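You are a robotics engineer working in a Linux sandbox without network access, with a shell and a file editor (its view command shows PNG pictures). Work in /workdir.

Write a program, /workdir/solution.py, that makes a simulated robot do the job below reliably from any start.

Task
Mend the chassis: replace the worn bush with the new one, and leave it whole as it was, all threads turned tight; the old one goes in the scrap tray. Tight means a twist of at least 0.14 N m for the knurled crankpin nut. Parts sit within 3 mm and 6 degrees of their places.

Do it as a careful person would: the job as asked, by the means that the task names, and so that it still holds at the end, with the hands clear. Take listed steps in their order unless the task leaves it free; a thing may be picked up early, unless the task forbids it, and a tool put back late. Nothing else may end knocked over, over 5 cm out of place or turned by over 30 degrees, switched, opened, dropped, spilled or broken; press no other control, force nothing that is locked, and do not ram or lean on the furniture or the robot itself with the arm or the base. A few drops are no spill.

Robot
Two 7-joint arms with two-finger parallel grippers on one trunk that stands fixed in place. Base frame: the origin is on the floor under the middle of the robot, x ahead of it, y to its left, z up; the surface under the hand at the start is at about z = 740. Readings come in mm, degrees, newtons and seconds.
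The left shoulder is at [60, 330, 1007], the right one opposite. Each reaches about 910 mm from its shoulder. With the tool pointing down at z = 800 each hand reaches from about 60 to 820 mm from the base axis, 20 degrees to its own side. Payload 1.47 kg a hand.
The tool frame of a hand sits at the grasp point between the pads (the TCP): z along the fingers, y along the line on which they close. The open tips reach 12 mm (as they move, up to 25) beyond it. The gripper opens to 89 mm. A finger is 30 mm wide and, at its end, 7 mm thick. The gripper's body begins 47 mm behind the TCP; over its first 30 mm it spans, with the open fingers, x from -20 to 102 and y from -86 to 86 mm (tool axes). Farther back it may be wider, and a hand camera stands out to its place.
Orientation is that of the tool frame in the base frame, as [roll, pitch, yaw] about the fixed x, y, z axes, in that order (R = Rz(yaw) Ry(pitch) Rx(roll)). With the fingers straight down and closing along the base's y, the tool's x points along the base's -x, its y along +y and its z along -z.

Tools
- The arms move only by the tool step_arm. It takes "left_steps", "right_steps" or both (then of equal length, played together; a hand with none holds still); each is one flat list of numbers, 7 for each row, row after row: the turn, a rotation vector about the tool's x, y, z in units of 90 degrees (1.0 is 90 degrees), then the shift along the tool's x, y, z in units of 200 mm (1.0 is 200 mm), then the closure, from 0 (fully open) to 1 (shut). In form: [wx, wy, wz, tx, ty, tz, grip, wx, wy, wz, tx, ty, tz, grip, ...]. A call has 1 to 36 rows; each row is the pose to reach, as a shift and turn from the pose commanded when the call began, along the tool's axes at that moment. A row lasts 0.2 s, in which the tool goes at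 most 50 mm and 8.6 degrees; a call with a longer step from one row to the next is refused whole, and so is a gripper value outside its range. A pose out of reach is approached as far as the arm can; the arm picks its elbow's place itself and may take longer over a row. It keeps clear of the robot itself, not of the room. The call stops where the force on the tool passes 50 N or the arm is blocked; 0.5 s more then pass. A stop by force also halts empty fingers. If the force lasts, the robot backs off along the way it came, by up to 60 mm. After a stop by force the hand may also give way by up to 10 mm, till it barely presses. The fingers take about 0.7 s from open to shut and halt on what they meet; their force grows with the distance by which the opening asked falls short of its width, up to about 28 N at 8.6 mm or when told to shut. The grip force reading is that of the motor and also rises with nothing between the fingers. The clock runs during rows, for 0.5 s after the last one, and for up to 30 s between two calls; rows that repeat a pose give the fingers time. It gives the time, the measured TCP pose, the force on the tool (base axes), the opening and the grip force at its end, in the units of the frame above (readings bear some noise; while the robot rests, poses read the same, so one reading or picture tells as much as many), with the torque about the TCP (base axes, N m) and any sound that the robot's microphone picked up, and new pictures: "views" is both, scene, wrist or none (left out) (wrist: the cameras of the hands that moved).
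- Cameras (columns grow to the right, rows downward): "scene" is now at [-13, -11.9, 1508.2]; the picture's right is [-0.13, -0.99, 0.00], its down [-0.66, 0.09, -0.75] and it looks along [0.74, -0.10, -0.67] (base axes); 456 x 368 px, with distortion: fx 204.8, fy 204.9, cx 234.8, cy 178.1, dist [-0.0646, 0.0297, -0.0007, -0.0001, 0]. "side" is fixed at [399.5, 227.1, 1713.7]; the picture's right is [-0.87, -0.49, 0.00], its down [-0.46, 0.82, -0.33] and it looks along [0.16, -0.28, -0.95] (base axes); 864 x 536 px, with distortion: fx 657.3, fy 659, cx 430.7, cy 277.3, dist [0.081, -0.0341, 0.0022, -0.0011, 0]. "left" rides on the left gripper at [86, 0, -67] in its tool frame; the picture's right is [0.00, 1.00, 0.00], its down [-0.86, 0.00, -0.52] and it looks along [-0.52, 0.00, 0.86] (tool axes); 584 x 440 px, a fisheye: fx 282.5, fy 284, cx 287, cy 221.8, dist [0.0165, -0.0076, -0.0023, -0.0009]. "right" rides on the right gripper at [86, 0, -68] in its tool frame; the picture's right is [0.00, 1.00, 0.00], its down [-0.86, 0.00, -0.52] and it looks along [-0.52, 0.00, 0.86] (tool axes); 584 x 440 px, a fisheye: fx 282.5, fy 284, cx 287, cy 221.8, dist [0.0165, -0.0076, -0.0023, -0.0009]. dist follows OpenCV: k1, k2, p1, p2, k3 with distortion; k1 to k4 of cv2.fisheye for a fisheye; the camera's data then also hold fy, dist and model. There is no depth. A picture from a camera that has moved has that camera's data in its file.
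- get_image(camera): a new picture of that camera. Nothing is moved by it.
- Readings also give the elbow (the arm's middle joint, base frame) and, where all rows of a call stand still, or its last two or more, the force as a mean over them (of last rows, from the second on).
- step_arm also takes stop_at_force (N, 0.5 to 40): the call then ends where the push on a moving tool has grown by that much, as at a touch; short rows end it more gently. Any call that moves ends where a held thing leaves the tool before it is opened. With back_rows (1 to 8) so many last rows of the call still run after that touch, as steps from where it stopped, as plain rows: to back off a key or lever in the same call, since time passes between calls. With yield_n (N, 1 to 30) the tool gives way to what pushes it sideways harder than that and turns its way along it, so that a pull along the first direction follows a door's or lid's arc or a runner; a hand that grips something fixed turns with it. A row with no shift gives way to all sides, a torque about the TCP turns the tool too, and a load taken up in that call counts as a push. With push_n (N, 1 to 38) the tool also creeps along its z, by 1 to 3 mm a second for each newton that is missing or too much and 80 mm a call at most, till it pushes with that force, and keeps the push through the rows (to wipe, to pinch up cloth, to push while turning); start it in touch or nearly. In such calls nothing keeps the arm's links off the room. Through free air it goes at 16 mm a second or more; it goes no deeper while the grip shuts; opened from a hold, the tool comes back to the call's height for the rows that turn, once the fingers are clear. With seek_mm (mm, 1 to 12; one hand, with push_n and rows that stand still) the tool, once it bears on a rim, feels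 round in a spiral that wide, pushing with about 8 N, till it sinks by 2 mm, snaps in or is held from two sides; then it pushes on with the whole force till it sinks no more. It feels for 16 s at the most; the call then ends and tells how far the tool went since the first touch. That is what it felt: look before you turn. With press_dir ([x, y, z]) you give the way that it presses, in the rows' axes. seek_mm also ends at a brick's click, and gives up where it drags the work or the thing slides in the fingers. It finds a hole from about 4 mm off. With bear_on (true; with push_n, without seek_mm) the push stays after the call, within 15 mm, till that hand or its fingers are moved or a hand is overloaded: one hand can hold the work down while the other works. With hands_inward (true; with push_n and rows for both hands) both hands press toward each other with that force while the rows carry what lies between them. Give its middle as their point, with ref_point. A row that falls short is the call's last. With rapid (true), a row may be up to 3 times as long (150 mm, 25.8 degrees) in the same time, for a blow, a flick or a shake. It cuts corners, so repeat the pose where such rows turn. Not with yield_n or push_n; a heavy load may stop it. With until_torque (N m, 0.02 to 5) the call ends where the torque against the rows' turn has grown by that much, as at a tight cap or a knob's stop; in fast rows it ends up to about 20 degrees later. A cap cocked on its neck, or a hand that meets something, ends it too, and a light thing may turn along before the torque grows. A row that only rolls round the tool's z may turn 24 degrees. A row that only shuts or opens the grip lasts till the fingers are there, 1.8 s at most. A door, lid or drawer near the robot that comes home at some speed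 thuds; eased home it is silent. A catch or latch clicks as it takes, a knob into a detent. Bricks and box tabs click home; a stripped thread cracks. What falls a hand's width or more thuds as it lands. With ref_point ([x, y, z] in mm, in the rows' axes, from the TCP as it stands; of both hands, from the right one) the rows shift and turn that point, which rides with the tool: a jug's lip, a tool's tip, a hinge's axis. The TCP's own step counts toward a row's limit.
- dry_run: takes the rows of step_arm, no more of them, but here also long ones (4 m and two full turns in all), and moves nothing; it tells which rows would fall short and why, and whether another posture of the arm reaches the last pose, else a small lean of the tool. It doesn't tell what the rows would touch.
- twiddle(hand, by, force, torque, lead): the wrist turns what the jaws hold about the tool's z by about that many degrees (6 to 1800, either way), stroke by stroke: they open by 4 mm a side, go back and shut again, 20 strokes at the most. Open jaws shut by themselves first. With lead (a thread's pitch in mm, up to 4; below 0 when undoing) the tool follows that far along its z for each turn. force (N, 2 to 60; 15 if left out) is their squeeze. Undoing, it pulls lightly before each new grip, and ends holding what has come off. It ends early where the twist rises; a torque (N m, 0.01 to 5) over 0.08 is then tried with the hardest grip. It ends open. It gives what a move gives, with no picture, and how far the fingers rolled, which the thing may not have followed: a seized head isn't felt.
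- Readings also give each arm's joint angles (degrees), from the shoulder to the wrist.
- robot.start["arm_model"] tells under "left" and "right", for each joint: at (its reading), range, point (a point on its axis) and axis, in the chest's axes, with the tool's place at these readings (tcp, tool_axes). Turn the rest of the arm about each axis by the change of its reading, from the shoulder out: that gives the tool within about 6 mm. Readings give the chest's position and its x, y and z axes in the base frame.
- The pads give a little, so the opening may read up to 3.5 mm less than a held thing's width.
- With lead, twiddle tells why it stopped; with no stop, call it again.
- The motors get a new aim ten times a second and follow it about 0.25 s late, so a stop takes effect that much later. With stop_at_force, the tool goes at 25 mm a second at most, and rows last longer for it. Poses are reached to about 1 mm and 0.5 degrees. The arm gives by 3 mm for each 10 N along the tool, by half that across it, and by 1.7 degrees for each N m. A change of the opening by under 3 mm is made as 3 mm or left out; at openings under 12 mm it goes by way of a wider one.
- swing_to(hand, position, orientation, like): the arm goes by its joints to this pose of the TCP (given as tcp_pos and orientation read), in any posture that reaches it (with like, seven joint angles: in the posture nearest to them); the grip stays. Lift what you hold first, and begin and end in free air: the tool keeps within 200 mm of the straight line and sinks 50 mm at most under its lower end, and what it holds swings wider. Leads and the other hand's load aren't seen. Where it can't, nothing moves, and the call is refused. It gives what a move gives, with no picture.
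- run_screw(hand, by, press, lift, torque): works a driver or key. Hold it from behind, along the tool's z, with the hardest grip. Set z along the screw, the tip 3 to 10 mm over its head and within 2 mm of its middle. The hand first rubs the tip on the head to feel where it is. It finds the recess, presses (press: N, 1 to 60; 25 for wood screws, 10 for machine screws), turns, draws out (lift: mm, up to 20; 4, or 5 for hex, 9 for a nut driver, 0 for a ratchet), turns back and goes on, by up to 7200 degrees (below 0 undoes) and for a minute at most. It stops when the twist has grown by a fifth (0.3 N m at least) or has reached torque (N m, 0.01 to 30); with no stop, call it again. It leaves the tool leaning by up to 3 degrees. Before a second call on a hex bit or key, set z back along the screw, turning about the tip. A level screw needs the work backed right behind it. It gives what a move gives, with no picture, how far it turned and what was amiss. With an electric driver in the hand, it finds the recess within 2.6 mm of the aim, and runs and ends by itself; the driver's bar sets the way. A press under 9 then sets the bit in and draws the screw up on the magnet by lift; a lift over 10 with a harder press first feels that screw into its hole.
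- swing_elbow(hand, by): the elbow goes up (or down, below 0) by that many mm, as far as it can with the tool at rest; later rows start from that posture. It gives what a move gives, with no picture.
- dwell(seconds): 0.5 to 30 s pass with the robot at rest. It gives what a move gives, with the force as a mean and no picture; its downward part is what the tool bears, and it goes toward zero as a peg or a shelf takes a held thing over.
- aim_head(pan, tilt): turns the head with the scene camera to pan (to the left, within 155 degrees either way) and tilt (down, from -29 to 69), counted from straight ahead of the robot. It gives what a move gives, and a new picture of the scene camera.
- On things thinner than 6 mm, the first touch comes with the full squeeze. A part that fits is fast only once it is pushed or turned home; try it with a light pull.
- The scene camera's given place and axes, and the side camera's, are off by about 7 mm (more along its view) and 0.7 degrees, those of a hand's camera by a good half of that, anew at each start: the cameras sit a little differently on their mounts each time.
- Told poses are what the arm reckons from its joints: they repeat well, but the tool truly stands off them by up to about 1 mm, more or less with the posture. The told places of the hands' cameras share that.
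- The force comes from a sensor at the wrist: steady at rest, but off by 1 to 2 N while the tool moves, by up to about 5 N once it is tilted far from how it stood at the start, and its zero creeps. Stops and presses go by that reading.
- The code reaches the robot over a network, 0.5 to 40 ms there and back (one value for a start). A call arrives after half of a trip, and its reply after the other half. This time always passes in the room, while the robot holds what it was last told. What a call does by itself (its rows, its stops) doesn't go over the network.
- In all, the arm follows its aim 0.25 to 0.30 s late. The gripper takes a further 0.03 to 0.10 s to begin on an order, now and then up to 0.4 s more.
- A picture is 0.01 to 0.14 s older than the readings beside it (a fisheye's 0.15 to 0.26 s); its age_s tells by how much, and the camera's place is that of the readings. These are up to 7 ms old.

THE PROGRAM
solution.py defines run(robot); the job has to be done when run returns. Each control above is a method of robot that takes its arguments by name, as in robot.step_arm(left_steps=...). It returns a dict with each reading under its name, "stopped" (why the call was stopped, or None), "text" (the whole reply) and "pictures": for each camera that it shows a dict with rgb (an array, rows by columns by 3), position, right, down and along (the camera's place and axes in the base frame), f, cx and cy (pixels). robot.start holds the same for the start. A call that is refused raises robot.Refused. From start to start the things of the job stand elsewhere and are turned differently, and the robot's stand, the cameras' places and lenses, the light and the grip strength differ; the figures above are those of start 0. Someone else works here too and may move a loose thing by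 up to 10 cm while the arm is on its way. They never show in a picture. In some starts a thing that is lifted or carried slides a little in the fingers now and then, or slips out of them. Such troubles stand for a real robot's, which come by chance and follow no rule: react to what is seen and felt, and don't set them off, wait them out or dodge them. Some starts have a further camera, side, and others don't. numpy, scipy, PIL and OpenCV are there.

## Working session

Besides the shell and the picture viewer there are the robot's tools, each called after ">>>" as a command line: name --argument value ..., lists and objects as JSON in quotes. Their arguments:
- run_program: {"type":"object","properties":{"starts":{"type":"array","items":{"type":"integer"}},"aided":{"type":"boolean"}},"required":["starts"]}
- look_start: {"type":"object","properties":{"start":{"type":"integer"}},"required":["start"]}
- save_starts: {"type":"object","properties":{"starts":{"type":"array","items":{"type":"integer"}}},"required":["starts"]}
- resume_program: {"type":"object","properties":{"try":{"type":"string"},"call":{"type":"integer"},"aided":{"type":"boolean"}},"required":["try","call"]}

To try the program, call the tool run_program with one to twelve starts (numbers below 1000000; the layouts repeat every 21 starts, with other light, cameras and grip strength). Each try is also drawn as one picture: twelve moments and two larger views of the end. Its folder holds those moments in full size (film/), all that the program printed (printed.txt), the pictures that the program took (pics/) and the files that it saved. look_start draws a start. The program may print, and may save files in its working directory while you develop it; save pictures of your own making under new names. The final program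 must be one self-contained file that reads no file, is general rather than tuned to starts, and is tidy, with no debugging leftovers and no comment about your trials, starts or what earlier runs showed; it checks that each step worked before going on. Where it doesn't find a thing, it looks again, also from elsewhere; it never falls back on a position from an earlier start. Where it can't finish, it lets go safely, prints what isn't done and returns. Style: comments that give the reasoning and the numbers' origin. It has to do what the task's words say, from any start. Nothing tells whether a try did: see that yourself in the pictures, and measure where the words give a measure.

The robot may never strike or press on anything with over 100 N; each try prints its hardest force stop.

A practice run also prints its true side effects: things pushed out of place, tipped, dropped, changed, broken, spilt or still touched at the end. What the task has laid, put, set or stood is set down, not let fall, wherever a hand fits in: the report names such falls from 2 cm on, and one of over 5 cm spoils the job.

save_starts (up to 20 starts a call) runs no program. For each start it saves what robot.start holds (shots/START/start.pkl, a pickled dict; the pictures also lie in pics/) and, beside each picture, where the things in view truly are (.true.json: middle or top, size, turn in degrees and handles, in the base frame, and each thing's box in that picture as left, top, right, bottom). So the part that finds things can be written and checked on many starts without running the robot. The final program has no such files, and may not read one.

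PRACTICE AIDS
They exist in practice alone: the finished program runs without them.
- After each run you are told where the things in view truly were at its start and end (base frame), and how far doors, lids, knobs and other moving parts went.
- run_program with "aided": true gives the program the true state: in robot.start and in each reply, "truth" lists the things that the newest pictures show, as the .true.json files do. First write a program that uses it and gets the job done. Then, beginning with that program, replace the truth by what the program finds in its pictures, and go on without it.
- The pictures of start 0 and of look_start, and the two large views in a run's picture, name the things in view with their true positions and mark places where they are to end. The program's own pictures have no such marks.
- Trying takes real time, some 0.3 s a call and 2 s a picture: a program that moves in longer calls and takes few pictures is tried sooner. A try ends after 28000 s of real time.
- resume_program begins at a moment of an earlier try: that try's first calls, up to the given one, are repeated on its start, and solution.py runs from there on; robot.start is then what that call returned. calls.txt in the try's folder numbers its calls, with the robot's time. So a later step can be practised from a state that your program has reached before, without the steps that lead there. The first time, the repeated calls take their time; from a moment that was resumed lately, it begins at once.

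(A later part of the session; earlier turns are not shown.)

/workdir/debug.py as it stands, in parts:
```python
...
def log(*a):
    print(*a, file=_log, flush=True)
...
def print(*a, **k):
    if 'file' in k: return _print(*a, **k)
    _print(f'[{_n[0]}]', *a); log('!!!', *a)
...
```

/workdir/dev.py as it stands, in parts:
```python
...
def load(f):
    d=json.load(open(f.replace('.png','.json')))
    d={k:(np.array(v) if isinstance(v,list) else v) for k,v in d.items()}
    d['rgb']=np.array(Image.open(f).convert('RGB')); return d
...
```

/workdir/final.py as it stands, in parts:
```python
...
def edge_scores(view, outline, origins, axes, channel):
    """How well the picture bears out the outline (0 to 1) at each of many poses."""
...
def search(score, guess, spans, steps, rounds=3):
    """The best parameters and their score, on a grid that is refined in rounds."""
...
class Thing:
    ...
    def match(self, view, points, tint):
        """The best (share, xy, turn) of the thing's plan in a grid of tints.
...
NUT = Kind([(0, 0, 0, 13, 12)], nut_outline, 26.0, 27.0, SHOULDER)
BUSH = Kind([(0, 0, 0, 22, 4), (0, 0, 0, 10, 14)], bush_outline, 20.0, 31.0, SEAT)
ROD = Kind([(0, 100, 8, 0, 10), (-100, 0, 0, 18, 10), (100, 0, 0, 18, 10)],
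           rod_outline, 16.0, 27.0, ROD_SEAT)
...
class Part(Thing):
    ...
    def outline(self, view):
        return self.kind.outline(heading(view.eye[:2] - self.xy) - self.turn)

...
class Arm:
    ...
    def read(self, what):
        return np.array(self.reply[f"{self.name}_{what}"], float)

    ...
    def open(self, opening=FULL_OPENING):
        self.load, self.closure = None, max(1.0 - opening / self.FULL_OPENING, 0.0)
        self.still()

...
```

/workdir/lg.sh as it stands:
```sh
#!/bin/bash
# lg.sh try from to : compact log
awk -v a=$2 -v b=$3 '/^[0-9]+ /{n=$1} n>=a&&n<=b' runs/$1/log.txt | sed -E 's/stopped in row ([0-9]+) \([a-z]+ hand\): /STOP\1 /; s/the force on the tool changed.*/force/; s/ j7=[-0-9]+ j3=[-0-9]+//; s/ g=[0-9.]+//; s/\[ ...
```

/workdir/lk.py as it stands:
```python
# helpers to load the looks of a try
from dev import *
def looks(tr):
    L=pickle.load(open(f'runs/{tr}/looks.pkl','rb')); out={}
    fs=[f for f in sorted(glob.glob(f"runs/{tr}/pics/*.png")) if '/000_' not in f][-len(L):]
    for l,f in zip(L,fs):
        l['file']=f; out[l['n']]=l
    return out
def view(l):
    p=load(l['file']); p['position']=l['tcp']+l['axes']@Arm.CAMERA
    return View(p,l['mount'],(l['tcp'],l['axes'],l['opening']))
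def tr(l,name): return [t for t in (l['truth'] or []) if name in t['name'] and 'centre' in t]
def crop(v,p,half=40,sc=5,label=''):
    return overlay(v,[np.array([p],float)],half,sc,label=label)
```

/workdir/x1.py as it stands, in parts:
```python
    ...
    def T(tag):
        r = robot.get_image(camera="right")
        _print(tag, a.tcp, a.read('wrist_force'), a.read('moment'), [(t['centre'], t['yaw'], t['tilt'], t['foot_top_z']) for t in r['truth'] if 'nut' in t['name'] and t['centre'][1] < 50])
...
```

```bash
cd /workdir && grep -h -B3 "left the tool" runs/01[1-5]*/log.txt | grep -v "^    " | sed -E 's/ j7=[-0-9]+( j3=[-0-9]+)?//; s/ F=.*Mz=[-0-9.]+//; s/\[ +/[/g; s/ +/ /g' | cut -c1-130; f() { ./lg.sh $1 $2 $3 260 | sed -E 's/ T .*(shortcou[^ ]* knur[^ ]* knur[^ ]*).*/   T \1/' | cut -c1-150; }; f 015_start7 203 214; f 015_start7 255 275
```

```text
123 282s l still<shut<take n1 p=[657.9 80.2 832.2] yaw=162 w=20.1 g=28.1 
124 285s l feel_to<lift<fetch n13 p=[657.6 79.8 866. ] yaw=162 w=20.1 g=27.9 
125 286s l go<lift<fetch n1 p=[658.1 80.1 873.9] yaw=162 w=20.1 g=27.6 
126 289s l go<travel<park n20 p=[572.7 60.4 875.2] yaw=58 w=0.0 g=23.0 stopped in row 14 (left hand): the held thing left the tool
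--
136 280s l still<shut<take p=[608.3 230. 831.4] yaw=25 w=20.1 g=27.8 
137 283s l feel_to<lift<fetch p=[608.6 230.1 865.7] yaw=25 w=20.1 g=28.0 
138 284s l go<lift<fetch p=[608.1 229.9 874.6] yaw=25 w=20.1 g=27.9 
139 286s l go<travel<park p=[541.7 47.4 875.2] yaw=6 w=0.0 g=22.9 stopped in row 6 (left hand): the held thing left the tool; the 
--
91 214s r roll<stroke<remove_nut p=[658.4 -20.1 850.7] yaw=13 w=25.7 g=28.3 
92 216s r feel_to<remove_nut<<lambda> p=[658.4 -20.4 858.7] yaw=12 w=25.7 g=27.9 
93 217s r go<remove_nut<<lambda> p=[658.6 -20.3 876. ] yaw=12 w=25.7 g=27.9 
94 218s r go<travel<park p=[529.1 -70.5 873.9] yaw=-6 w=0.0 g=23.0 stopped in row 4 (right hand): the held thing left the tool; th
--
315 671s r go<travel<fit_nut p=[658.6 -19.3 873.9] yaw=-8 w=37.5 g=0.0 
316 672s r still<open<fit_nut p=[658.7 -19.4 874.3] yaw=-8 w=37.5 g=0.2 
317 673s r go<fit_nut<<lambda> p=[659.1 -19.7 851.1] yaw=-8 w=37.5 g=0.1 
318 676s r regrip<stroke<fit_nut p=[658.5 -18.3 852.7] yaw=13 w=0.0 g=21.9 stopped in row 4 (right hand): the held thing left the 
--
!!! Trouble: the rod does not slide on to its pin.
200 415s l go<travel<park p=[610.6 84.7 870.7] yaw=90 w=16.0 g=28.1 
201 417s l go<travel<park p=[391.7 109.4 874.7] yaw=90 w=0.0 g=21.8 stopped in row 6 (left hand): the held thing left the tool; th
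--
200 417s r go<take<fetch p=[391.8 -29.4 802.2] yaw=-88 w=29.6 g=0.0 
201 420s r feel_to<take<fetch p=[391.2 -29.3 767.2] yaw=-88 w=29.6 g=0.0 
202 421s r still<shut<take p=[391.3 -29.3 767.3] yaw=-88 w=15.9 g=28.2 
203 422s r go<lift<fetch p=[392.3 -29.8 873.7] yaw=-88 w=0.0 g=22.9 stopped in row 3 (right hand): the held thing left the tool; t
203 422s r go<lift<fetch p=[392.3 -29.8 873.7] yaw=-88 F=[0.2 0.6 -0.3] Mz=-0.01 w=0.0 STOP3 the held thing left the tool; the commanded pose is now t
!!! Trouble: the rod slipped from the fingers.
204 423s r go<travel<take p=[392.2 -29.8 874.8] yaw=-88 F=[-0.1 0.6 -0.5] Mz=-0.01 w=0.0 
205 424s r still<open<take p=[392.2 -29.8 874.8] yaw=-88 F=[0. 0.7 -0.4] Mz=-0.01 w=30.0 
206 425s r still<look<look p=[392.2 -29.8 874.8] yaw=-88 F=[0. 0.6 -0.4] Mz=-0.01 w=30.0 
   T shortcou[394,-31,745]y-86t0 knurledc[491,111,746]y26t0 knurledc[469,-211,746]y-35t0
 match rod share=0.86 [392.3 -32.3] 94
207 427s r go<take<fetch p=[391.9 -31.8 801.9] yaw=-86 F=[0.1 0.1 -0.3] Mz=-0.01 w=30.0 
208 428s r still<look<look p=[391.9 -31.8 802. ] yaw=-86 F=[0.1 0.2 -0.1] Mz=-0.01 w=30.0 
   T shortcou[394,-31,745]y-86t0 knurledc[491,111,746]y26t0 knurledc[469,-211,746]y-35t0
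 measure rod score=0.63 [393.46, -30.17] z=740.0 turn=94.33
209 429s r go<take<fetch p=[393.5 -30.6 802. ] yaw=-86 F=[0. 0.3 0.1] Mz=-0.01 w=30.0 
210 432s r feel_to<take<fetch p=[393.5 -30.4 767.4] yaw=-86 F=[0.1 0. -0.2] Mz=-0.01 w=30.0 
211 433s r still<shut<take p=[393.4 -30.4 767.5] yaw=-86 F=[-0.2 -0.1 -0.1] Mz=-0.03 w=15.9 
212 434s r go<lift<fetch p=[393.9 -31.3 874.6] yaw=-86 F=[0.1 0. -2.7] Mz=0.00 w=15.9 
213 436s r go<travel<put_on_pin p=[608.8 -69.1 875.9] yaw=-90 F=[0.2 0.2 -3.4] Mz=-0.01 w=15.9 
214 438s r still<look<look p=[608.9 -69.2 874.7] yaw=-90 F=[0.2 0. -3.7] Mz=0.00 w=15.9 
   T shortcou[609,-70,849]y-90t0 knurledc[491,111,746]y26t0 knurledc[469,-211,746]y-35t0
 measure rod score=0.44 [609.16, -69.46] z=848.4 turn=90.66
255 522s r still<look<look p=[608.9 -69.9 874.9] yaw=-90 F=[0.1 0.5 -0.4] Mz=-0.01 w=59.6 
   T shortcou[609,-70,810]y-90t0 knurledc[491,111,746]y26t0 knurledc[469,-211,746]y-35t0
 height_on_pin rod h=0.2 score=0.58
256 523s r go<retire<travel p=[607.8 -70.3 959.8] yaw=-90 F=[0.5 0.3 -0.3] Mz=-0.01 w=59.6 
257 526s r travel<take<fetch p=[569.8 -360.2 1020.1] yaw=-38 F=[0.3 0. -0.4] Mz=-0.01 w=59.6 
258 529s l go<travel<take p=[363.9 -58.2 875.1] yaw=-17 F=[-0.5 0.7 0.1] Mz=0.03 w=60.0 
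259 530s l still<open<take p=[363.9 -59.1 875.3] yaw=-17 F=[-0.5 0.5 0.2] Mz=0.03 w=40.0 
260 532s l still<look<look p=[363.9 -59. 875.3] yaw=-17 F=[-0.5 0. 0. ] Mz=0.03 w=40.0 
   T shortcou[609,-70,810]y-90t0 knurledc[491,111,746]y26t0 knurledc[469,-211,746]y-35t0
 match left nut share=0.00 [363.9 -61.1] 0
261 533s l go<retire<travel p=[363.1 -59. 960. ] yaw=-17 F=[0. 0.7 0.1] Mz=0.02 w=40.0 
262 534s l travel<lookouts<<genexpr> p=[569.5 362.3 1020.1] yaw=38 F=[-0.6 0.6 -0.5] Mz=0.03 w=40.0 
263 537s r go<travel<lookouts p=[560.2 -131.2 1020.2] yaw=-13 F=[0.1 0.2 0.3] Mz=-0.01 w=59.6 
264 539s r still<open<lookouts p=[560.6 -130. 1020.1] yaw=-13 F=[0.6 0.1 0.1] Mz=-0.01 w=88.8 
265 540s r still<look<look p=[560.6 -130.1 1020.1] yaw=-13 F=[0.7 0. 0.1] Mz=-0.02 w=88.8 
   T shortcou[609,-70,810]y-90t0 knurledc[491,111,746]y26t0 knurledc[469,-211,746]y-35t0
 match left nut share=0.94 [487.5 112.5] 0
!!! Trouble: the left nut was no longer in its place.
266 542s r travel<take<fetch p=[570.3 -360.2 1019.6] yaw=-38 F=[-0.2 -0.4 0.2] Mz=-0.01 w=88.8 
267 544s l go<travel<take p=[487.8 110.6 874. ] yaw=8 F=[-0.1 0.5 0.6] Mz=0.01 w=40.0 
268 545s l still<open<take p=[487.9 110.7 873.9] yaw=8 F=[-0.3 0.5 0.2] Mz=0.01 w=40.0 
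269 546s l still<look<look p=[487.9 110.7 873.9] yaw=8 F=[-0.5 0.4 0.3] Mz=0.01 w=40.0 
   T shortcou[609,-70,810]y-90t0 knurledc[491,111,746]y26t0 knurledc[469,-211,746]y-35t0
 match left nut share=0.96 [490. 110.] 0
270 547s l go<take<fetch p=[490.5 109.8 803.4] yaw=8 F=[0. 0.3 0.9] Mz=0.02 w=40.0 
271 548s l still<look<look p=[490. 109.2 801.7] yaw=8 F=[-0.3 0.5 0.4] Mz=0.03 w=40.0 
   T shortcou[609,-70,810]y-90t0 knurledc[491,111,746]y26t0 knurledc[469,-211,746]y-35t0
 measure left nut score=0.37 [490.53, 110.71] z=740.0 turn=0.00
272 549s l go<take<fetch p=[490.3 111.3 801.7] yaw=8 F=[-0.6 0.8 0.3] Mz=0.02 w=40.0 
273 551s l feel_to<take<fetch p=[490.5 111.4 767.4] yaw=8 F=[-0.4 0.3 0. ] Mz=0.03 w=40.0 
274 552s l still<shut<take p=[490.4 111.4 767.5] yaw=8 F=[-0.3 0.3 0.3] Mz=0.03 w=26.0 
275 553s l go<lift<fetch p=[489.2 111.3 875.1] yaw=8 F=[-0.1 0.8 -0.5] Mz=0.03 w=26.0 
```

```bash
cd /workdir && cat > t7.py <<'E'
from lk import *
import os
names={'rod':'rod','left nut':'nut','right nut':'nut','new bush':'new bush','worn bush':'worn bush'}
for t in sorted(glob.glob('runs/015_*')):
    t=os.path.basename(t); L=looks(t); row=[]
    for n,l in L.items():
        if l['load']:
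            ks=[k for k in tr(l,names[l['load']]) if np.linalg.norm(np.array(k['centre'][:2])-l['tcp'][:2])<15]
            if not ks: continue
            k=ks[-1] if len(ks)==1 else max(ks,key=lambda k:k['centre'][2])
            d=l['axes'].T@(np.array(k['centre'])-l['tcp'])
            h={'rod':5,'nut':6}.get(names[l['load']],7)
            dz=d[2]+h-l['grasp']
            row.append(f"{n}:{l['load'][0]+l['load'][-3]}({d[0]:.0f},{dz:.0f},t{k['tilt']})")
    print(t[4:],*row)
E
python t7.py
```

```text
start1 61:ln(-0,4,t1) 91:rn(-0,-1,t0) 108:rr(-1,4,t0) 133:wu(-1,0,t0) 150:nu(-0,-0,t0) 170:rr(-1,5,t0) 183:rr(-1,3,t2) 199:rr(-0,-0,t0) 219:ln(0,0,t0) 266:rn(-0,-0,t0)
start10 75:ln(-1,0,t0) 104:rn(-0,-0,t0) 120:rr(-0,0,t1) 153:wu(0,-1,t0) 172:nu(1,-0,t0) 191:rr(-1,6,t0) 204:rr(1,2,t0) 220:rr(-1,0,t0) 239:ln(1,0,t0) 281:rn(-0,0,t0)
start11 61:ln(0,-0,t0) 63:ln(0,-0,t0) 65:ln(0,-1,t0) 106:rr(-0,2,t0) 130:wu(-1,-0,t0) 148:wu(-1,-1,t0) 150:wu(-1,-0,t0) 168:nu(0,-0,t0) 187:rr(-1,0,t0) 206:ln(-0,-0,t0) 253:rn(-1,3,t179)
start13 61:ln(1,0,t0) 91:rn(-0,-0,t1) 108:rr(-1,0,t0) 133:wu(0,-1,t0) 151:wu(-0,0,t0) 153:wu(-0,-1,t0) 172:nu(0,-0,t0) 192:rr(-1,-0,t0) 212:ln(0,-1,t0) 261:rn(-0,-0,t0)
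start17 75:ln(1,1,t0) 104:rn(-0,-0,t0) 120:rr(0,-0,t0) 140:wu(0,0,t0) 158:wu(-0,0,t0) 160:wu(-0,-0,t0) 181:nu(-1,-1,t0) 200:rr(-0,-0,t0) 219:ln(0,0,t0) 263:rn(-0,-0,t0)
start18 75:ln(1,1,t0) 104:rn(-0,1,t0) 120:rr(0,1,t1) 140:wu(0,-0,t0) 158:wu(-1,-0,t0) 160:wu(-0,1,t0) 178:nu(-0,-0,t1) 197:rr(0,-1,t0) 218:ln(0,-1,t0) 263:rn(1,-0,t1)
start3 61:ln(-0,1,t0) 91:rn(-0,-1,t0) 106:rr(-0,-0,t0) 132:wu(0,-0,t0) 148:nu(-1,-0,t0) 169:rr(0,0,t0) 190:ln(-0,-1,t0) 233:rn(1,-0,t0)
start4 61:ln(0,2,t0) 91:rn(-0,-1,t0) 108:rr(0,-0,t0) 132:wu(0,-0,t0) 150:wu(0,0,t0) 152:wu(-0,-0,t0) 170:nu(1,0,t0) 189:rr(0,4,t0) 228:rr(0,-0,t1) 247:ln(1,-0,t1) 293:rn(1,-1,t0)
start5 66:ln(-0,0,t0) 96:rn(-1,-0,t0) 112:rr(-1,1,t1) 114:rr(-1,1,t1) 116:rr(-1,0,t0) 141:wu(0,-0,t0) 159:nu(0,-1,t1) 180:rr(-1,0,t0) 203:ln(1,0,t0) 248:rn(0,-1,t0)
start6 61:ln(-1,1,t1) 91:rn(-1,-0,t0) 108:rr(-0,-0,t0) 133:wu(0,-0,t1) 151:wu(-1,-0,t1) 153:wu(-1,-0,t0) 172:nu(-1,-0,t0) 193:rr(-1,-0,t0) 213:ln(1,0,t0) 257:rn(-1,0,t0)
start7 66:ln(0,-0,t1) 96:rn(1,1,t0) 112:rr(-1,1,t0) 137:wu(0,-1,t1) 155:nu(-1,0,t1) 176:rr(-0,3,t1) 189:rr(0,2,t3) 214:rr(-1,3,t0) 227:rr(-2,2,t1) 229:rr(-2,1,t0) 231:rr(-1,6,t1) 247:rr(-1,0,t0) 277:ln(0,-0,t0) 320:rn(1,-0,t0)
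start8 61:ln(1,3,t0) 91:rn(-1,0,t0) 108:rr(-0,1,t0) 133:wu(0,-1,t0) 151:wu(0,-1,t0) 153:wu(0,0,t0) 171:nu(0,-0,t0) 190:rr(0,-0,t0) 210:ln(1,-0,t0) 253:rn(0,-0,t0)
```

```bash
cd /workdir && cat > t8.py <<'E'
# jumps of things on the table between looks
from lk import *
import os,sys
for t in sorted(glob.glob('runs/'+sys.argv[1]+'_*')):
    t=os.path.basename(t); L=pickle.load(open(f'runs/{t}/looks.pkl','rb')); seen={}; 
    for l in L:
        for k in l['truth'] or []:
            if 'centre' in k and k['centre'][2]<765 and not any(w in k['name'] for w in('fire','ash')):
                s=seen.setdefault(k['name'][:7],[])
                if all(np.linalg.norm(np.subtract(k['centre'][:2],p[1]))>4 for p in s): s.append((l['n'],[int(x) for x in k['centre'][:2]],k['tilt']))
    print(t[4:], *[k+':'+' '.join(f"{n}@{p[0]},{p[1]}"+(f't{tl}' if tl else '') for n,p,tl in v) for k,v in seen.items()], sep=' | ')
E
python t8.py 015; grep -h "open<set_down" runs/015_start7/log.txt | cut -c1-70
```

```text
start1 | new bus:5@550,226 | scrap t:5@512,-162 | knurled:91@530,91 101@550,-10 | short c:117@430,70 191@431,92 | worn bu:141@516,-171
start10 | new bus:5@514,281 | scrap t:5@627,-176 | knurled:104@531,392 113@490,-49 | short c:128@412,131 212@471,169 | worn bu:144@566,105 163@629,-188
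start11 | new bus:5@560,259 | scrap t:5@590,-198 | knurled:99@550,370 99@533,-108t180 | short c:114@450,110 | worn bu:140@551,50 160@594,-197
start13 | new bus:5@707,363 | scrap t:5@647,-264 | knurled:91@530,191 101@531,-130 | short c:117@450,29 | worn bu:143@550,10 163@650,-265
start17 | new bus:5@664,380 | scrap t:5@530,-180 | knurled:104@529,290 113@531,-9 | short c:128@430,131 | worn bu:150@530,110 171@534,-183
start18 | new bus:5@539,335 | scrap t:5@714,-222 | knurled:104@529,190 113@531,-30 | short c:128@430,130 | worn bu:150@531,69 170@718,-221
start3 | new bus:5@484,102 | scrap t:5@561,-23 | knurled:91@551,191 99@530,-231 | short c:116@411,-91 | worn bu:140@558,-22
start4 | new bus:5@506,106 | scrap t:5@495,-251 | knurled:91@491,250 101@471,-70 | short c:116@390,109 204@425,103 | worn bu:142@490,8 162@498,-254
start5 | new bus:5@488,258 | scrap t:5@521,-371 | knurled:96@490,110 105@471,-210 | short c:126@371,-71 | worn bu:151@520,-365
start6 | new bus:5@661,297 | scrap t:5@697,-333 | knurled:91@491,212 101@491,-150 | short c:117@431,29 | worn bu:143@510,10 163@701,-333
start7 | new bus:5@605,230 | scrap t:5@567,-349 | knurled:96@491,111 105@469,-211 | short c:122@390,-31 239@370,-72 | worn bu:147@566,-352
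start8 | new bus:5@523,308 | scrap t:5@600,-283 | knurled:91@469,191 101@490,-90 | short c:117@370,48 | worn bu:143@491,50 163@602,-286
70 144s l still<open<set_down p=[491.4 111.4 767.7] yaw=8 j7=-145 j3=2
100 223s r still<open<set_down p=[ 470.1 -210.6  768. ] yaw=-19 j7=-14
116 247s r still<open<set_down p=[389.9 -30.2 767.3] yaw=-90 j7=-39 j3
141 289s r still<open<set_down p=[ 565.1 -352.   773.8] yaw=-37 j7=-14
193 410s r still<open<set_down p=[390.8 -29.3 769.2] yaw=-88 j7=-39 j3
235 496s r still<open<set_down p=[370.  -69.6 773.1] yaw=-90 j7=-42 j3
```

```bash
cd /workdir && python - <<'E'
from PIL import Image
import glob
fs=sorted(glob.glob('runs/015_start3/film/*.png')); print(fs)
ims=[Image.open(f).convert('RGB') for f in ['shots/0/pics/000_side.png','shots/0/pics/000_scene.png']]
print([i.size for i in ims])
E
ls shots/*/pics/000_side.png | wc -l; cat crop.py
```

```text
['runs/015_start3/film/00_0s.png', 'runs/015_start3/film/01_23s.png', 'runs/015_start3/film/02_50s.png', 'runs/015_start3/film/03_76s.png', 'runs/015_start3/film/04_109s.png', 'runs/015_start3/film/05_140s.png', 'runs/015_start3/film/06_182s.png', 'runs/015_start3/film/07_229s.png', 'runs/015_start3/film/08_286s.png', 'runs/015_start3/film/09_357s.png', 'runs/015_start3/film/10_444s.png', 'runs/015_start3/film/11_532s.png']
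[(864, 536), (456, 368)]
20
import sys
from PIL import Image, ImageDraw
# crop.py out ncol scale  file:cx:cy:hw:hh ...
out=sys.argv[1]; n=int(sys.argv[2]); sc=float(sys.argv[3]); ims=[]
for a in sys.argv[4:]:
    f,cx,cy,hw,hh=a.split(':'); cx,cy,hw,hh=map(int,(cx,cy,hw,hh))
    i=Image.open(f).convert('RGB').crop((cx-hw,cy-hh,cx+hw,cy+hh)); i=i.resize((int(i.width*sc),int(i.height*sc)),Image.BICUBIC)
    ImageDraw.Draw(i).text((3,3),f.split('/')[-1],fill=(255,255,0)); ims.append(i)
w=max(i.width for i in ims); h=max(i.height for i in ims)
W=Image.new('RGB',(w*n,h*((len(ims)+n-1)//n)))
for k,i in enumerate(ims): W.paste(i,((k%n)*w,(k//n)*h))
W.save(out)
```

```bash
cd /workdir && cat > t9.py <<'E'
from lk import *
import os
names={'rod':'rod','left nut':'nut','right nut':'nut','new bush':'new bush','worn bush':'worn bush'}
kinds={'rod':ROD,'nut':NUT,'new bush':BUSH,'worn bush':BUSH}
res=[]
for t in sorted(glob.glob('runs/015_*')):
    t=os.path.basename(t); L=looks(t)
    for n,l in L.items():
        if l['load'] and l['tcp'][0]>600 and l['load']!='worn bush':
            nm=names[l['load']]; kind=kinds[nm]
            ks=[k for k in tr(l,nm) if np.linalg.norm(np.array(k['centre'][:2])-l['tcp'][:2])<15]
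            if not ks: continue
            k=max(ks,key=lambda k:k['centre'][2])
            d=l['axes'].T@(np.array(k['centre'])-l['tcp'])
            dz=d[2]+{'rod':5,'nut':6}.get(nm,7)-l['grasp']
            v=view(l); R=l['axes']@np.diag([-1.,1,-1])
            out=kind.outline(180.); o=l['tcp']-R[:,2]*l['grasp']
            def score(p): return edge_scores(v,out,o+p@R.T,np.broadcast_to(R,(len(p),3,3)),'any')
            a,sa=search(score,(0,0,-3),(0,0.8,5),(0.8,0.8,0.7))
            b,sb=search(score,(0,0,-3),(4,0.8,5),(0.8,0.8,0.7))
            res.append((nm,dz,-a[2],b[0],-b[2]))
            print(t[9:],n,nm[:5],f"true dz={dz:.1f} dx={-d[0]:.1f} | fixed dz={-a[2]:.1f} y={a[1]:.1f} s={sa:.2f} | free x={b[0]:.1f} dz={-b[2]:.1f} s={sb:.2f}")
E
python t9.py
```

```text
1 150 new b true dz=-0.3 dx=0.5 | fixed dz=-0.7 y=0.1 s=0.38 | free x=0.9 dz=0.2 s=0.39
1 170 rod true dz=5.1 dx=0.6 | fixed dz=4.6 y=0.5 s=0.42 | free x=-0.4 dz=4.5 s=0.43
1 199 rod true dz=-0.3 dx=0.4 | fixed dz=-0.7 y=0.5 s=0.40 | free x=-0.1 dz=-0.7 s=0.40
1 219 nut true dz=0.2 dx=-0.4 | fixed dz=-0.4 y=-0.3 s=0.32 | free x=4.6 dz=4.1 s=0.34
1 266 nut true dz=-0.5 dx=0.4 | fixed dz=-1.0 y=-0.1 s=0.31 | free x=2.8 dz=1.4 s=0.34
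10 172 new b true dz=-0.4 dx=-0.6 | fixed dz=0.1 y=0.0 s=0.43 | free x=-0.6 dz=-0.5 s=0.44
10 191 rod true dz=5.7 dx=1.2 | fixed dz=4.6 y=0.3 s=0.47 | free x=0.0 dz=4.6 s=0.47
10 220 rod true dz=0.1 dx=1.0 | fixed dz=-0.7 y=0.2 s=0.47 | free x=0.2 dz=-0.7 s=0.48
10 239 nut true dz=0.1 dx=-0.9 | fixed dz=-0.1 y=-0.1 s=0.33 | free x=3.8 dz=3.4 s=0.35
10 281 nut true dz=0.0 dx=0.2 | fixed dz=-0.6 y=-0.4 s=0.35 | free x=3.2 dz=2.5 s=0.38
11 168 new b true dz=-0.1 dx=-0.3 | fixed dz=-0.3 y=0.2 s=0.42 | free x=-0.4 dz=-0.7 s=0.42
11 187 rod true dz=0.1 dx=1.0 | fixed dz=-0.7 y=0.4 s=0.42 | free x=0.4 dz=-0.4 s=0.43
11 206 nut true dz=-0.3 dx=0.2 | fixed dz=-0.4 y=0.1 s=0.31 | free x=4.4 dz=3.2 s=0.35
11 253 nut true dz=2.9 dx=0.8 | fixed dz=1.2 y=-0.1 s=0.31 | free x=3.0 dz=4.2 s=0.32
13 172 new b true dz=-0.4 dx=-0.1 | fixed dz=-1.1 y=-0.1 s=0.42 | free x=-0.1 dz=-1.2 s=0.42
13 192 rod true dz=-0.3 dx=0.8 | fixed dz=-0.1 y=-0.2 s=0.44 | free x=-0.2 dz=-0.3 s=0.44
13 212 nut true dz=-0.6 dx=-0.1 | fixed dz=-0.2 y=-0.4 s=0.34 | free x=3.6 dz=2.8 s=0.35
13 261 nut true dz=-0.3 dx=0.2 | fixed dz=-0.8 y=-0.4 s=0.33 | free x=4.8 dz=3.7 s=0.36
17 181 new b true dz=-0.7 dx=0.9 | fixed dz=-1.1 y=0.2 s=0.44 | free x=0.3 dz=-0.8 s=0.44
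17 200 rod true dz=-0.4 dx=0.1 | fixed dz=0.3 y=0.2 s=0.40 | free x=-0.4 dz=0.1 s=0.42
17 219 nut true dz=0.2 dx=-0.5 | fixed dz=-0.3 y=0.4 s=0.28 | free x=4.1 dz=3.2 s=0.29
17 263 nut true dz=-0.4 dx=0.1 | fixed dz=-0.5 y=-0.2 s=0.32 | free x=4.8 dz=3.2 s=0.37
18 178 new b true dz=-0.5 dx=0.2 | fixed dz=-1.4 y=0.3 s=0.41 | free x=0.2 dz=-1.2 s=0.41
18 197 rod true dz=-0.7 dx=-0.4 | fixed dz=-0.9 y=0.5 s=0.43 | free x=0.0 dz=-0.9 s=0.43
18 218 nut true dz=-0.8 dx=-0.0 | fixed dz=-1.5 y=0.1 s=0.29 | free x=2.0 dz=0.5 s=0.30
18 263 nut true dz=-0.3 dx=-0.9 | fixed dz=-0.2 y=0.3 s=0.32 | free x=3.9 dz=3.0 s=0.36
3 148 new b true dz=-0.0 dx=0.6 | fixed dz=0.0 y=-0.1 s=0.38 | free x=0.6 dz=0.7 s=0.38
3 169 rod true dz=0.2 dx=-0.2 | fixed dz=0.0 y=-0.3 s=0.44 | free x=-0.4 dz=0.0 s=0.45
3 190 nut true dz=-0.8 dx=0.4 | fixed dz=-0.0 y=0.0 s=0.31 | free x=3.6 dz=3.2 s=0.33
3 233 nut true dz=-0.2 dx=-0.9 | fixed dz=0.0 y=-0.1 s=0.35 | free x=3.0 dz=2.8 s=0.37
4 170 new b true dz=0.1 dx=-1.1 | fixed dz=0.0 y=-0.1 s=0.44 | free x=-0.4 dz=-0.5 s=0.44
4 189 rod true dz=3.6 dx=-0.5 | fixed dz=3.5 y=0.3 s=0.41 | free x=0.3 dz=3.5 s=0.42
4 228 rod true dz=-0.4 dx=-0.0 | fixed dz=0.0 y=0.4 s=0.38 | free x=0.7 dz=-0.1 s=0.40
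4 247 nut true dz=-0.2 dx=-1.1 | fixed dz=0.2 y=-0.2 s=0.35 | free x=4.0 dz=3.9 s=0.38
4 293 nut true dz=-0.6 dx=-0.8 | fixed dz=-0.3 y=0.1 s=0.33 | free x=3.7 dz=2.8 s=0.37
5 159 new b true dz=-0.6 dx=-0.5 | fixed dz=0.0 y=0.0 s=0.48 | free x=0.0 dz=0.0 s=0.48
5 180 rod true dz=0.4 dx=1.0 | fixed dz=0.1 y=-0.3 s=0.43 | free x=0.2 dz=0.3 s=0.43
5 203 nut true dz=0.1 dx=-1.1 | fixed dz=-0.3 y=-0.3 s=0.35 | free x=4.4 dz=3.6 s=0.41
5 248 nut true dz=-0.8 dx=-0.2 | fixed dz=-0.3 y=0.1 s=0.37 | free x=4.0 dz=3.5 s=0.39
6 172 new b true dz=-0.4 dx=0.8 | fixed dz=-1.7 y=-0.1 s=0.41 | free x=0.7 dz=-1.0 s=0.41
6 193 rod true dz=-0.0 dx=0.9 | fixed dz=2.7 y=0.1 s=0.40 | free x=1.0 dz=0.1 s=0.42
6 213 nut true dz=0.3 dx=-0.9 | fixed dz=0.7 y=-0.5 s=0.32 | free x=4.4 dz=4.8 s=0.34
6 257 nut true dz=0.3 dx=0.8 | fixed dz=-0.4 y=0.0 s=0.31 | free x=4.8 dz=3.7 s=0.34
7 155 new b true dz=0.3 dx=0.7 | fixed dz=-0.9 y=-0.3 s=0.43 | free x=0.4 dz=-0.5 s=0.43
7 176 rod true dz=2.9 dx=0.0 | fixed dz=2.2 y=-0.2 s=0.55 | free x=-0.3 dz=2.2 s=0.56
7 214 rod true dz=3.2 dx=0.8 | fixed dz=3.5 y=-0.2 s=0.57 | free x=0.0 dz=3.5 s=0.57
7 247 rod true dz=0.0 dx=0.5 | fixed dz=0.4 y=-0.2 s=0.52 | free x=0.2 dz=0.4 s=0.52
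7 277 nut true dz=-0.0 dx=-0.1 | fixed dz=-0.3 y=-0.3 s=0.34 | free x=4.4 dz=3.5 s=0.35
7 320 nut true dz=-0.1 dx=-0.9 | fixed dz=0.0 y=-0.1 s=0.35 | free x=2.0 dz=2.1 s=0.38
8 171 new b true dz=-0.2 dx=-0.4 | fixed dz=-0.9 y=-0.4 s=0.38 | free x=0.7 dz=-0.0 s=0.38
8 190 rod true dz=-0.4 dx=-0.2 | fixed dz=1.1 y=0.0 s=0.36 | free x=-0.4 dz=1.0 s=0.38
8 210 nut true dz=-0.3 dx=-1.2 | fixed dz=0.3 y=-0.4 s=0.31 | free x=3.3 dz=3.1 s=0.32
8 253 nut true dz=-0.0 dx=-0.5 | fixed dz=0.1 y=0.3 s=0.34 | free x=3.7 dz=3.1 s=0.37
```

```bash
cd /workdir && for k in "rod" "new bush" "nut"; do echo $k; grep -h "height_on_pin" runs/015*/log.txt | grep "$k" | sed -E 's/.*h=//; s/ score=/:/' | tr '\n' ' '; echo; done; for k in "rod" "new bush" "worn bush" "nut"; do echo $k; grep -h "measure" runs/015*/log.txt | grep "$k" | grep "z=740" | sed -E 's/.*score=//; s/ .*//' | sort | tr '\n' ' '; echo; done; echo tray; grep -h "match scrap" runs/015*/log.txt | sed -E 's/.*share=//; s/ .*//' | sort | tr '\n' ' '; echo; grep -h "roll<tighten" runs/015_start[3-5]/log.txt | sed -E 's/.*Mz=//; s/ .*//' | tr '\n' ' '; echo; grep -h "shut<take" runs/015*/log.txt | sed -E 's/.* g=//' | sort -n | sed -n '1p;$p'
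```

```text
rod
-0.5:0.45 -0.5:0.53 -0.3:0.54 0.2:0.52 -0.3:0.52 -0.3:0.47 -0.1:0.54 -0.5:0.53 -0.5:0.41 -0.3:0.54 0.2:0.58 -0.5:0.48 
new bush
1.1:0.51 0.9:0.53 0.6:0.53 0.6:0.51 1.1:0.51 0.6:0.51 1.8:0.51 1.1:0.53 0.4:0.54 1.6:0.53 0.9:0.53 1.1:0.50 
nut
-0.1:0.29 1.3:0.26 -0.1:0.36 -0.8:0.32 -0.8:0.31 -0.3:0.30 -1.0:0.31 -1.0:0.29 -0.1:0.29 0.4:0.28 -0.5:0.27 -0.3:0.26 1.1:0.30 -1.0:0.32 1.1:0.31 -1.5:0.32 -1.0:0.36 -0.3:0.31 1.1:0.30 -0.3:0.34 -0.3:0.33 -0.8:0.27 -1.7:0.30 
rod
0.14 0.43 0.44 0.45 0.46 0.47 0.47 0.47 0.47 0.48 0.48 0.49 0.50 0.50 0.55 0.62 0.63 0.64 0.65 
new bush
0.50 0.50 0.51 0.52 0.52 0.53 0.54 0.54 0.55 0.55 0.55 0.57 
worn bush
0.48 0.48 0.50 0.52 0.52 0.52 0.52 0.53 
nut
0.32 0.33 0.33 0.33 0.34 0.34 0.34 0.34 0.35 0.36 0.36 0.36 0.36 0.37 0.37 0.37 0.37 0.38 0.38 0.38 0.38 0.38 0.40 0.40 
tray
0.00 0.24 0.43 0.50 0.61 0.63 0.64 0.68 0.75 0.75 0.77 0.78 0.78 0.78 0.78 0.79 0.79 0.80 0.80 0.80 0.80 0.80 0.81 0.81 0.81 0.81 0.81 0.81 0.83 0.84 0.84 0.85 0.85 0.86 0.87 0.87 0.88 0.88 0.90 0.90 0.90 0.90 0.91 0.92 0.93 0.93 0.93 0.94 0.95 0.97 0.98 
0.00 0.21 0.23 -0.01 0.19 0.21 0.22 -0.01 0.21 0.20 0.20 0.21 0.21 -0.01 0.15 0.16 0.15 0.18 0.18 0.20 0.20 0.16 0.17 0.21 0.26 0.00 0.19 0.21 0.23 -0.01 0.13 0.19 0.17 0.21 0.16 0.18 0.19 0.24 
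27.0 
28.7 
```

```bash
cd /workdir && python - <<'E'
import re,glob
for f in sorted(glob.glob('runs/015*/log.txt')):
    L=open(f).read().split('\n'); out=[]
    for i,l in enumerate(L):
        m=re.match(r'\d+ \d+s \w (\S+) p=\[(.*?)\]',l)
        if not m: continue
        z=float(m.group(2).split()[2]); n=m.group(1)
        if n.startswith('still<shut<take'): g=z
        if n.startswith('feel_to<put_on_pin<fit_nut'): last=z
        if n.startswith('still<open<put_on_pin') and 'fit_nut' in L[i-1]: out.append(round(last-(g-740),1))
    print(f[9:17],out,end=' ')
E
cp -r src src_v1
```

```text
start1/l [823.9, 823.9] start10/ [823.8, 823.9] start11/ [824.0, 823.1] start13/ [823.9, 823.6] start17/ [823.7, 823.9] start18/ [823.5, 824.0] start3/l [823.5, 823.6] start4/l [823.9, 823.5] start5/l [823.8, 823.6] start6/l [823.8, 824.2] start7/l [823.8, 823.7] start8/l [823.7, 823.9] 
```

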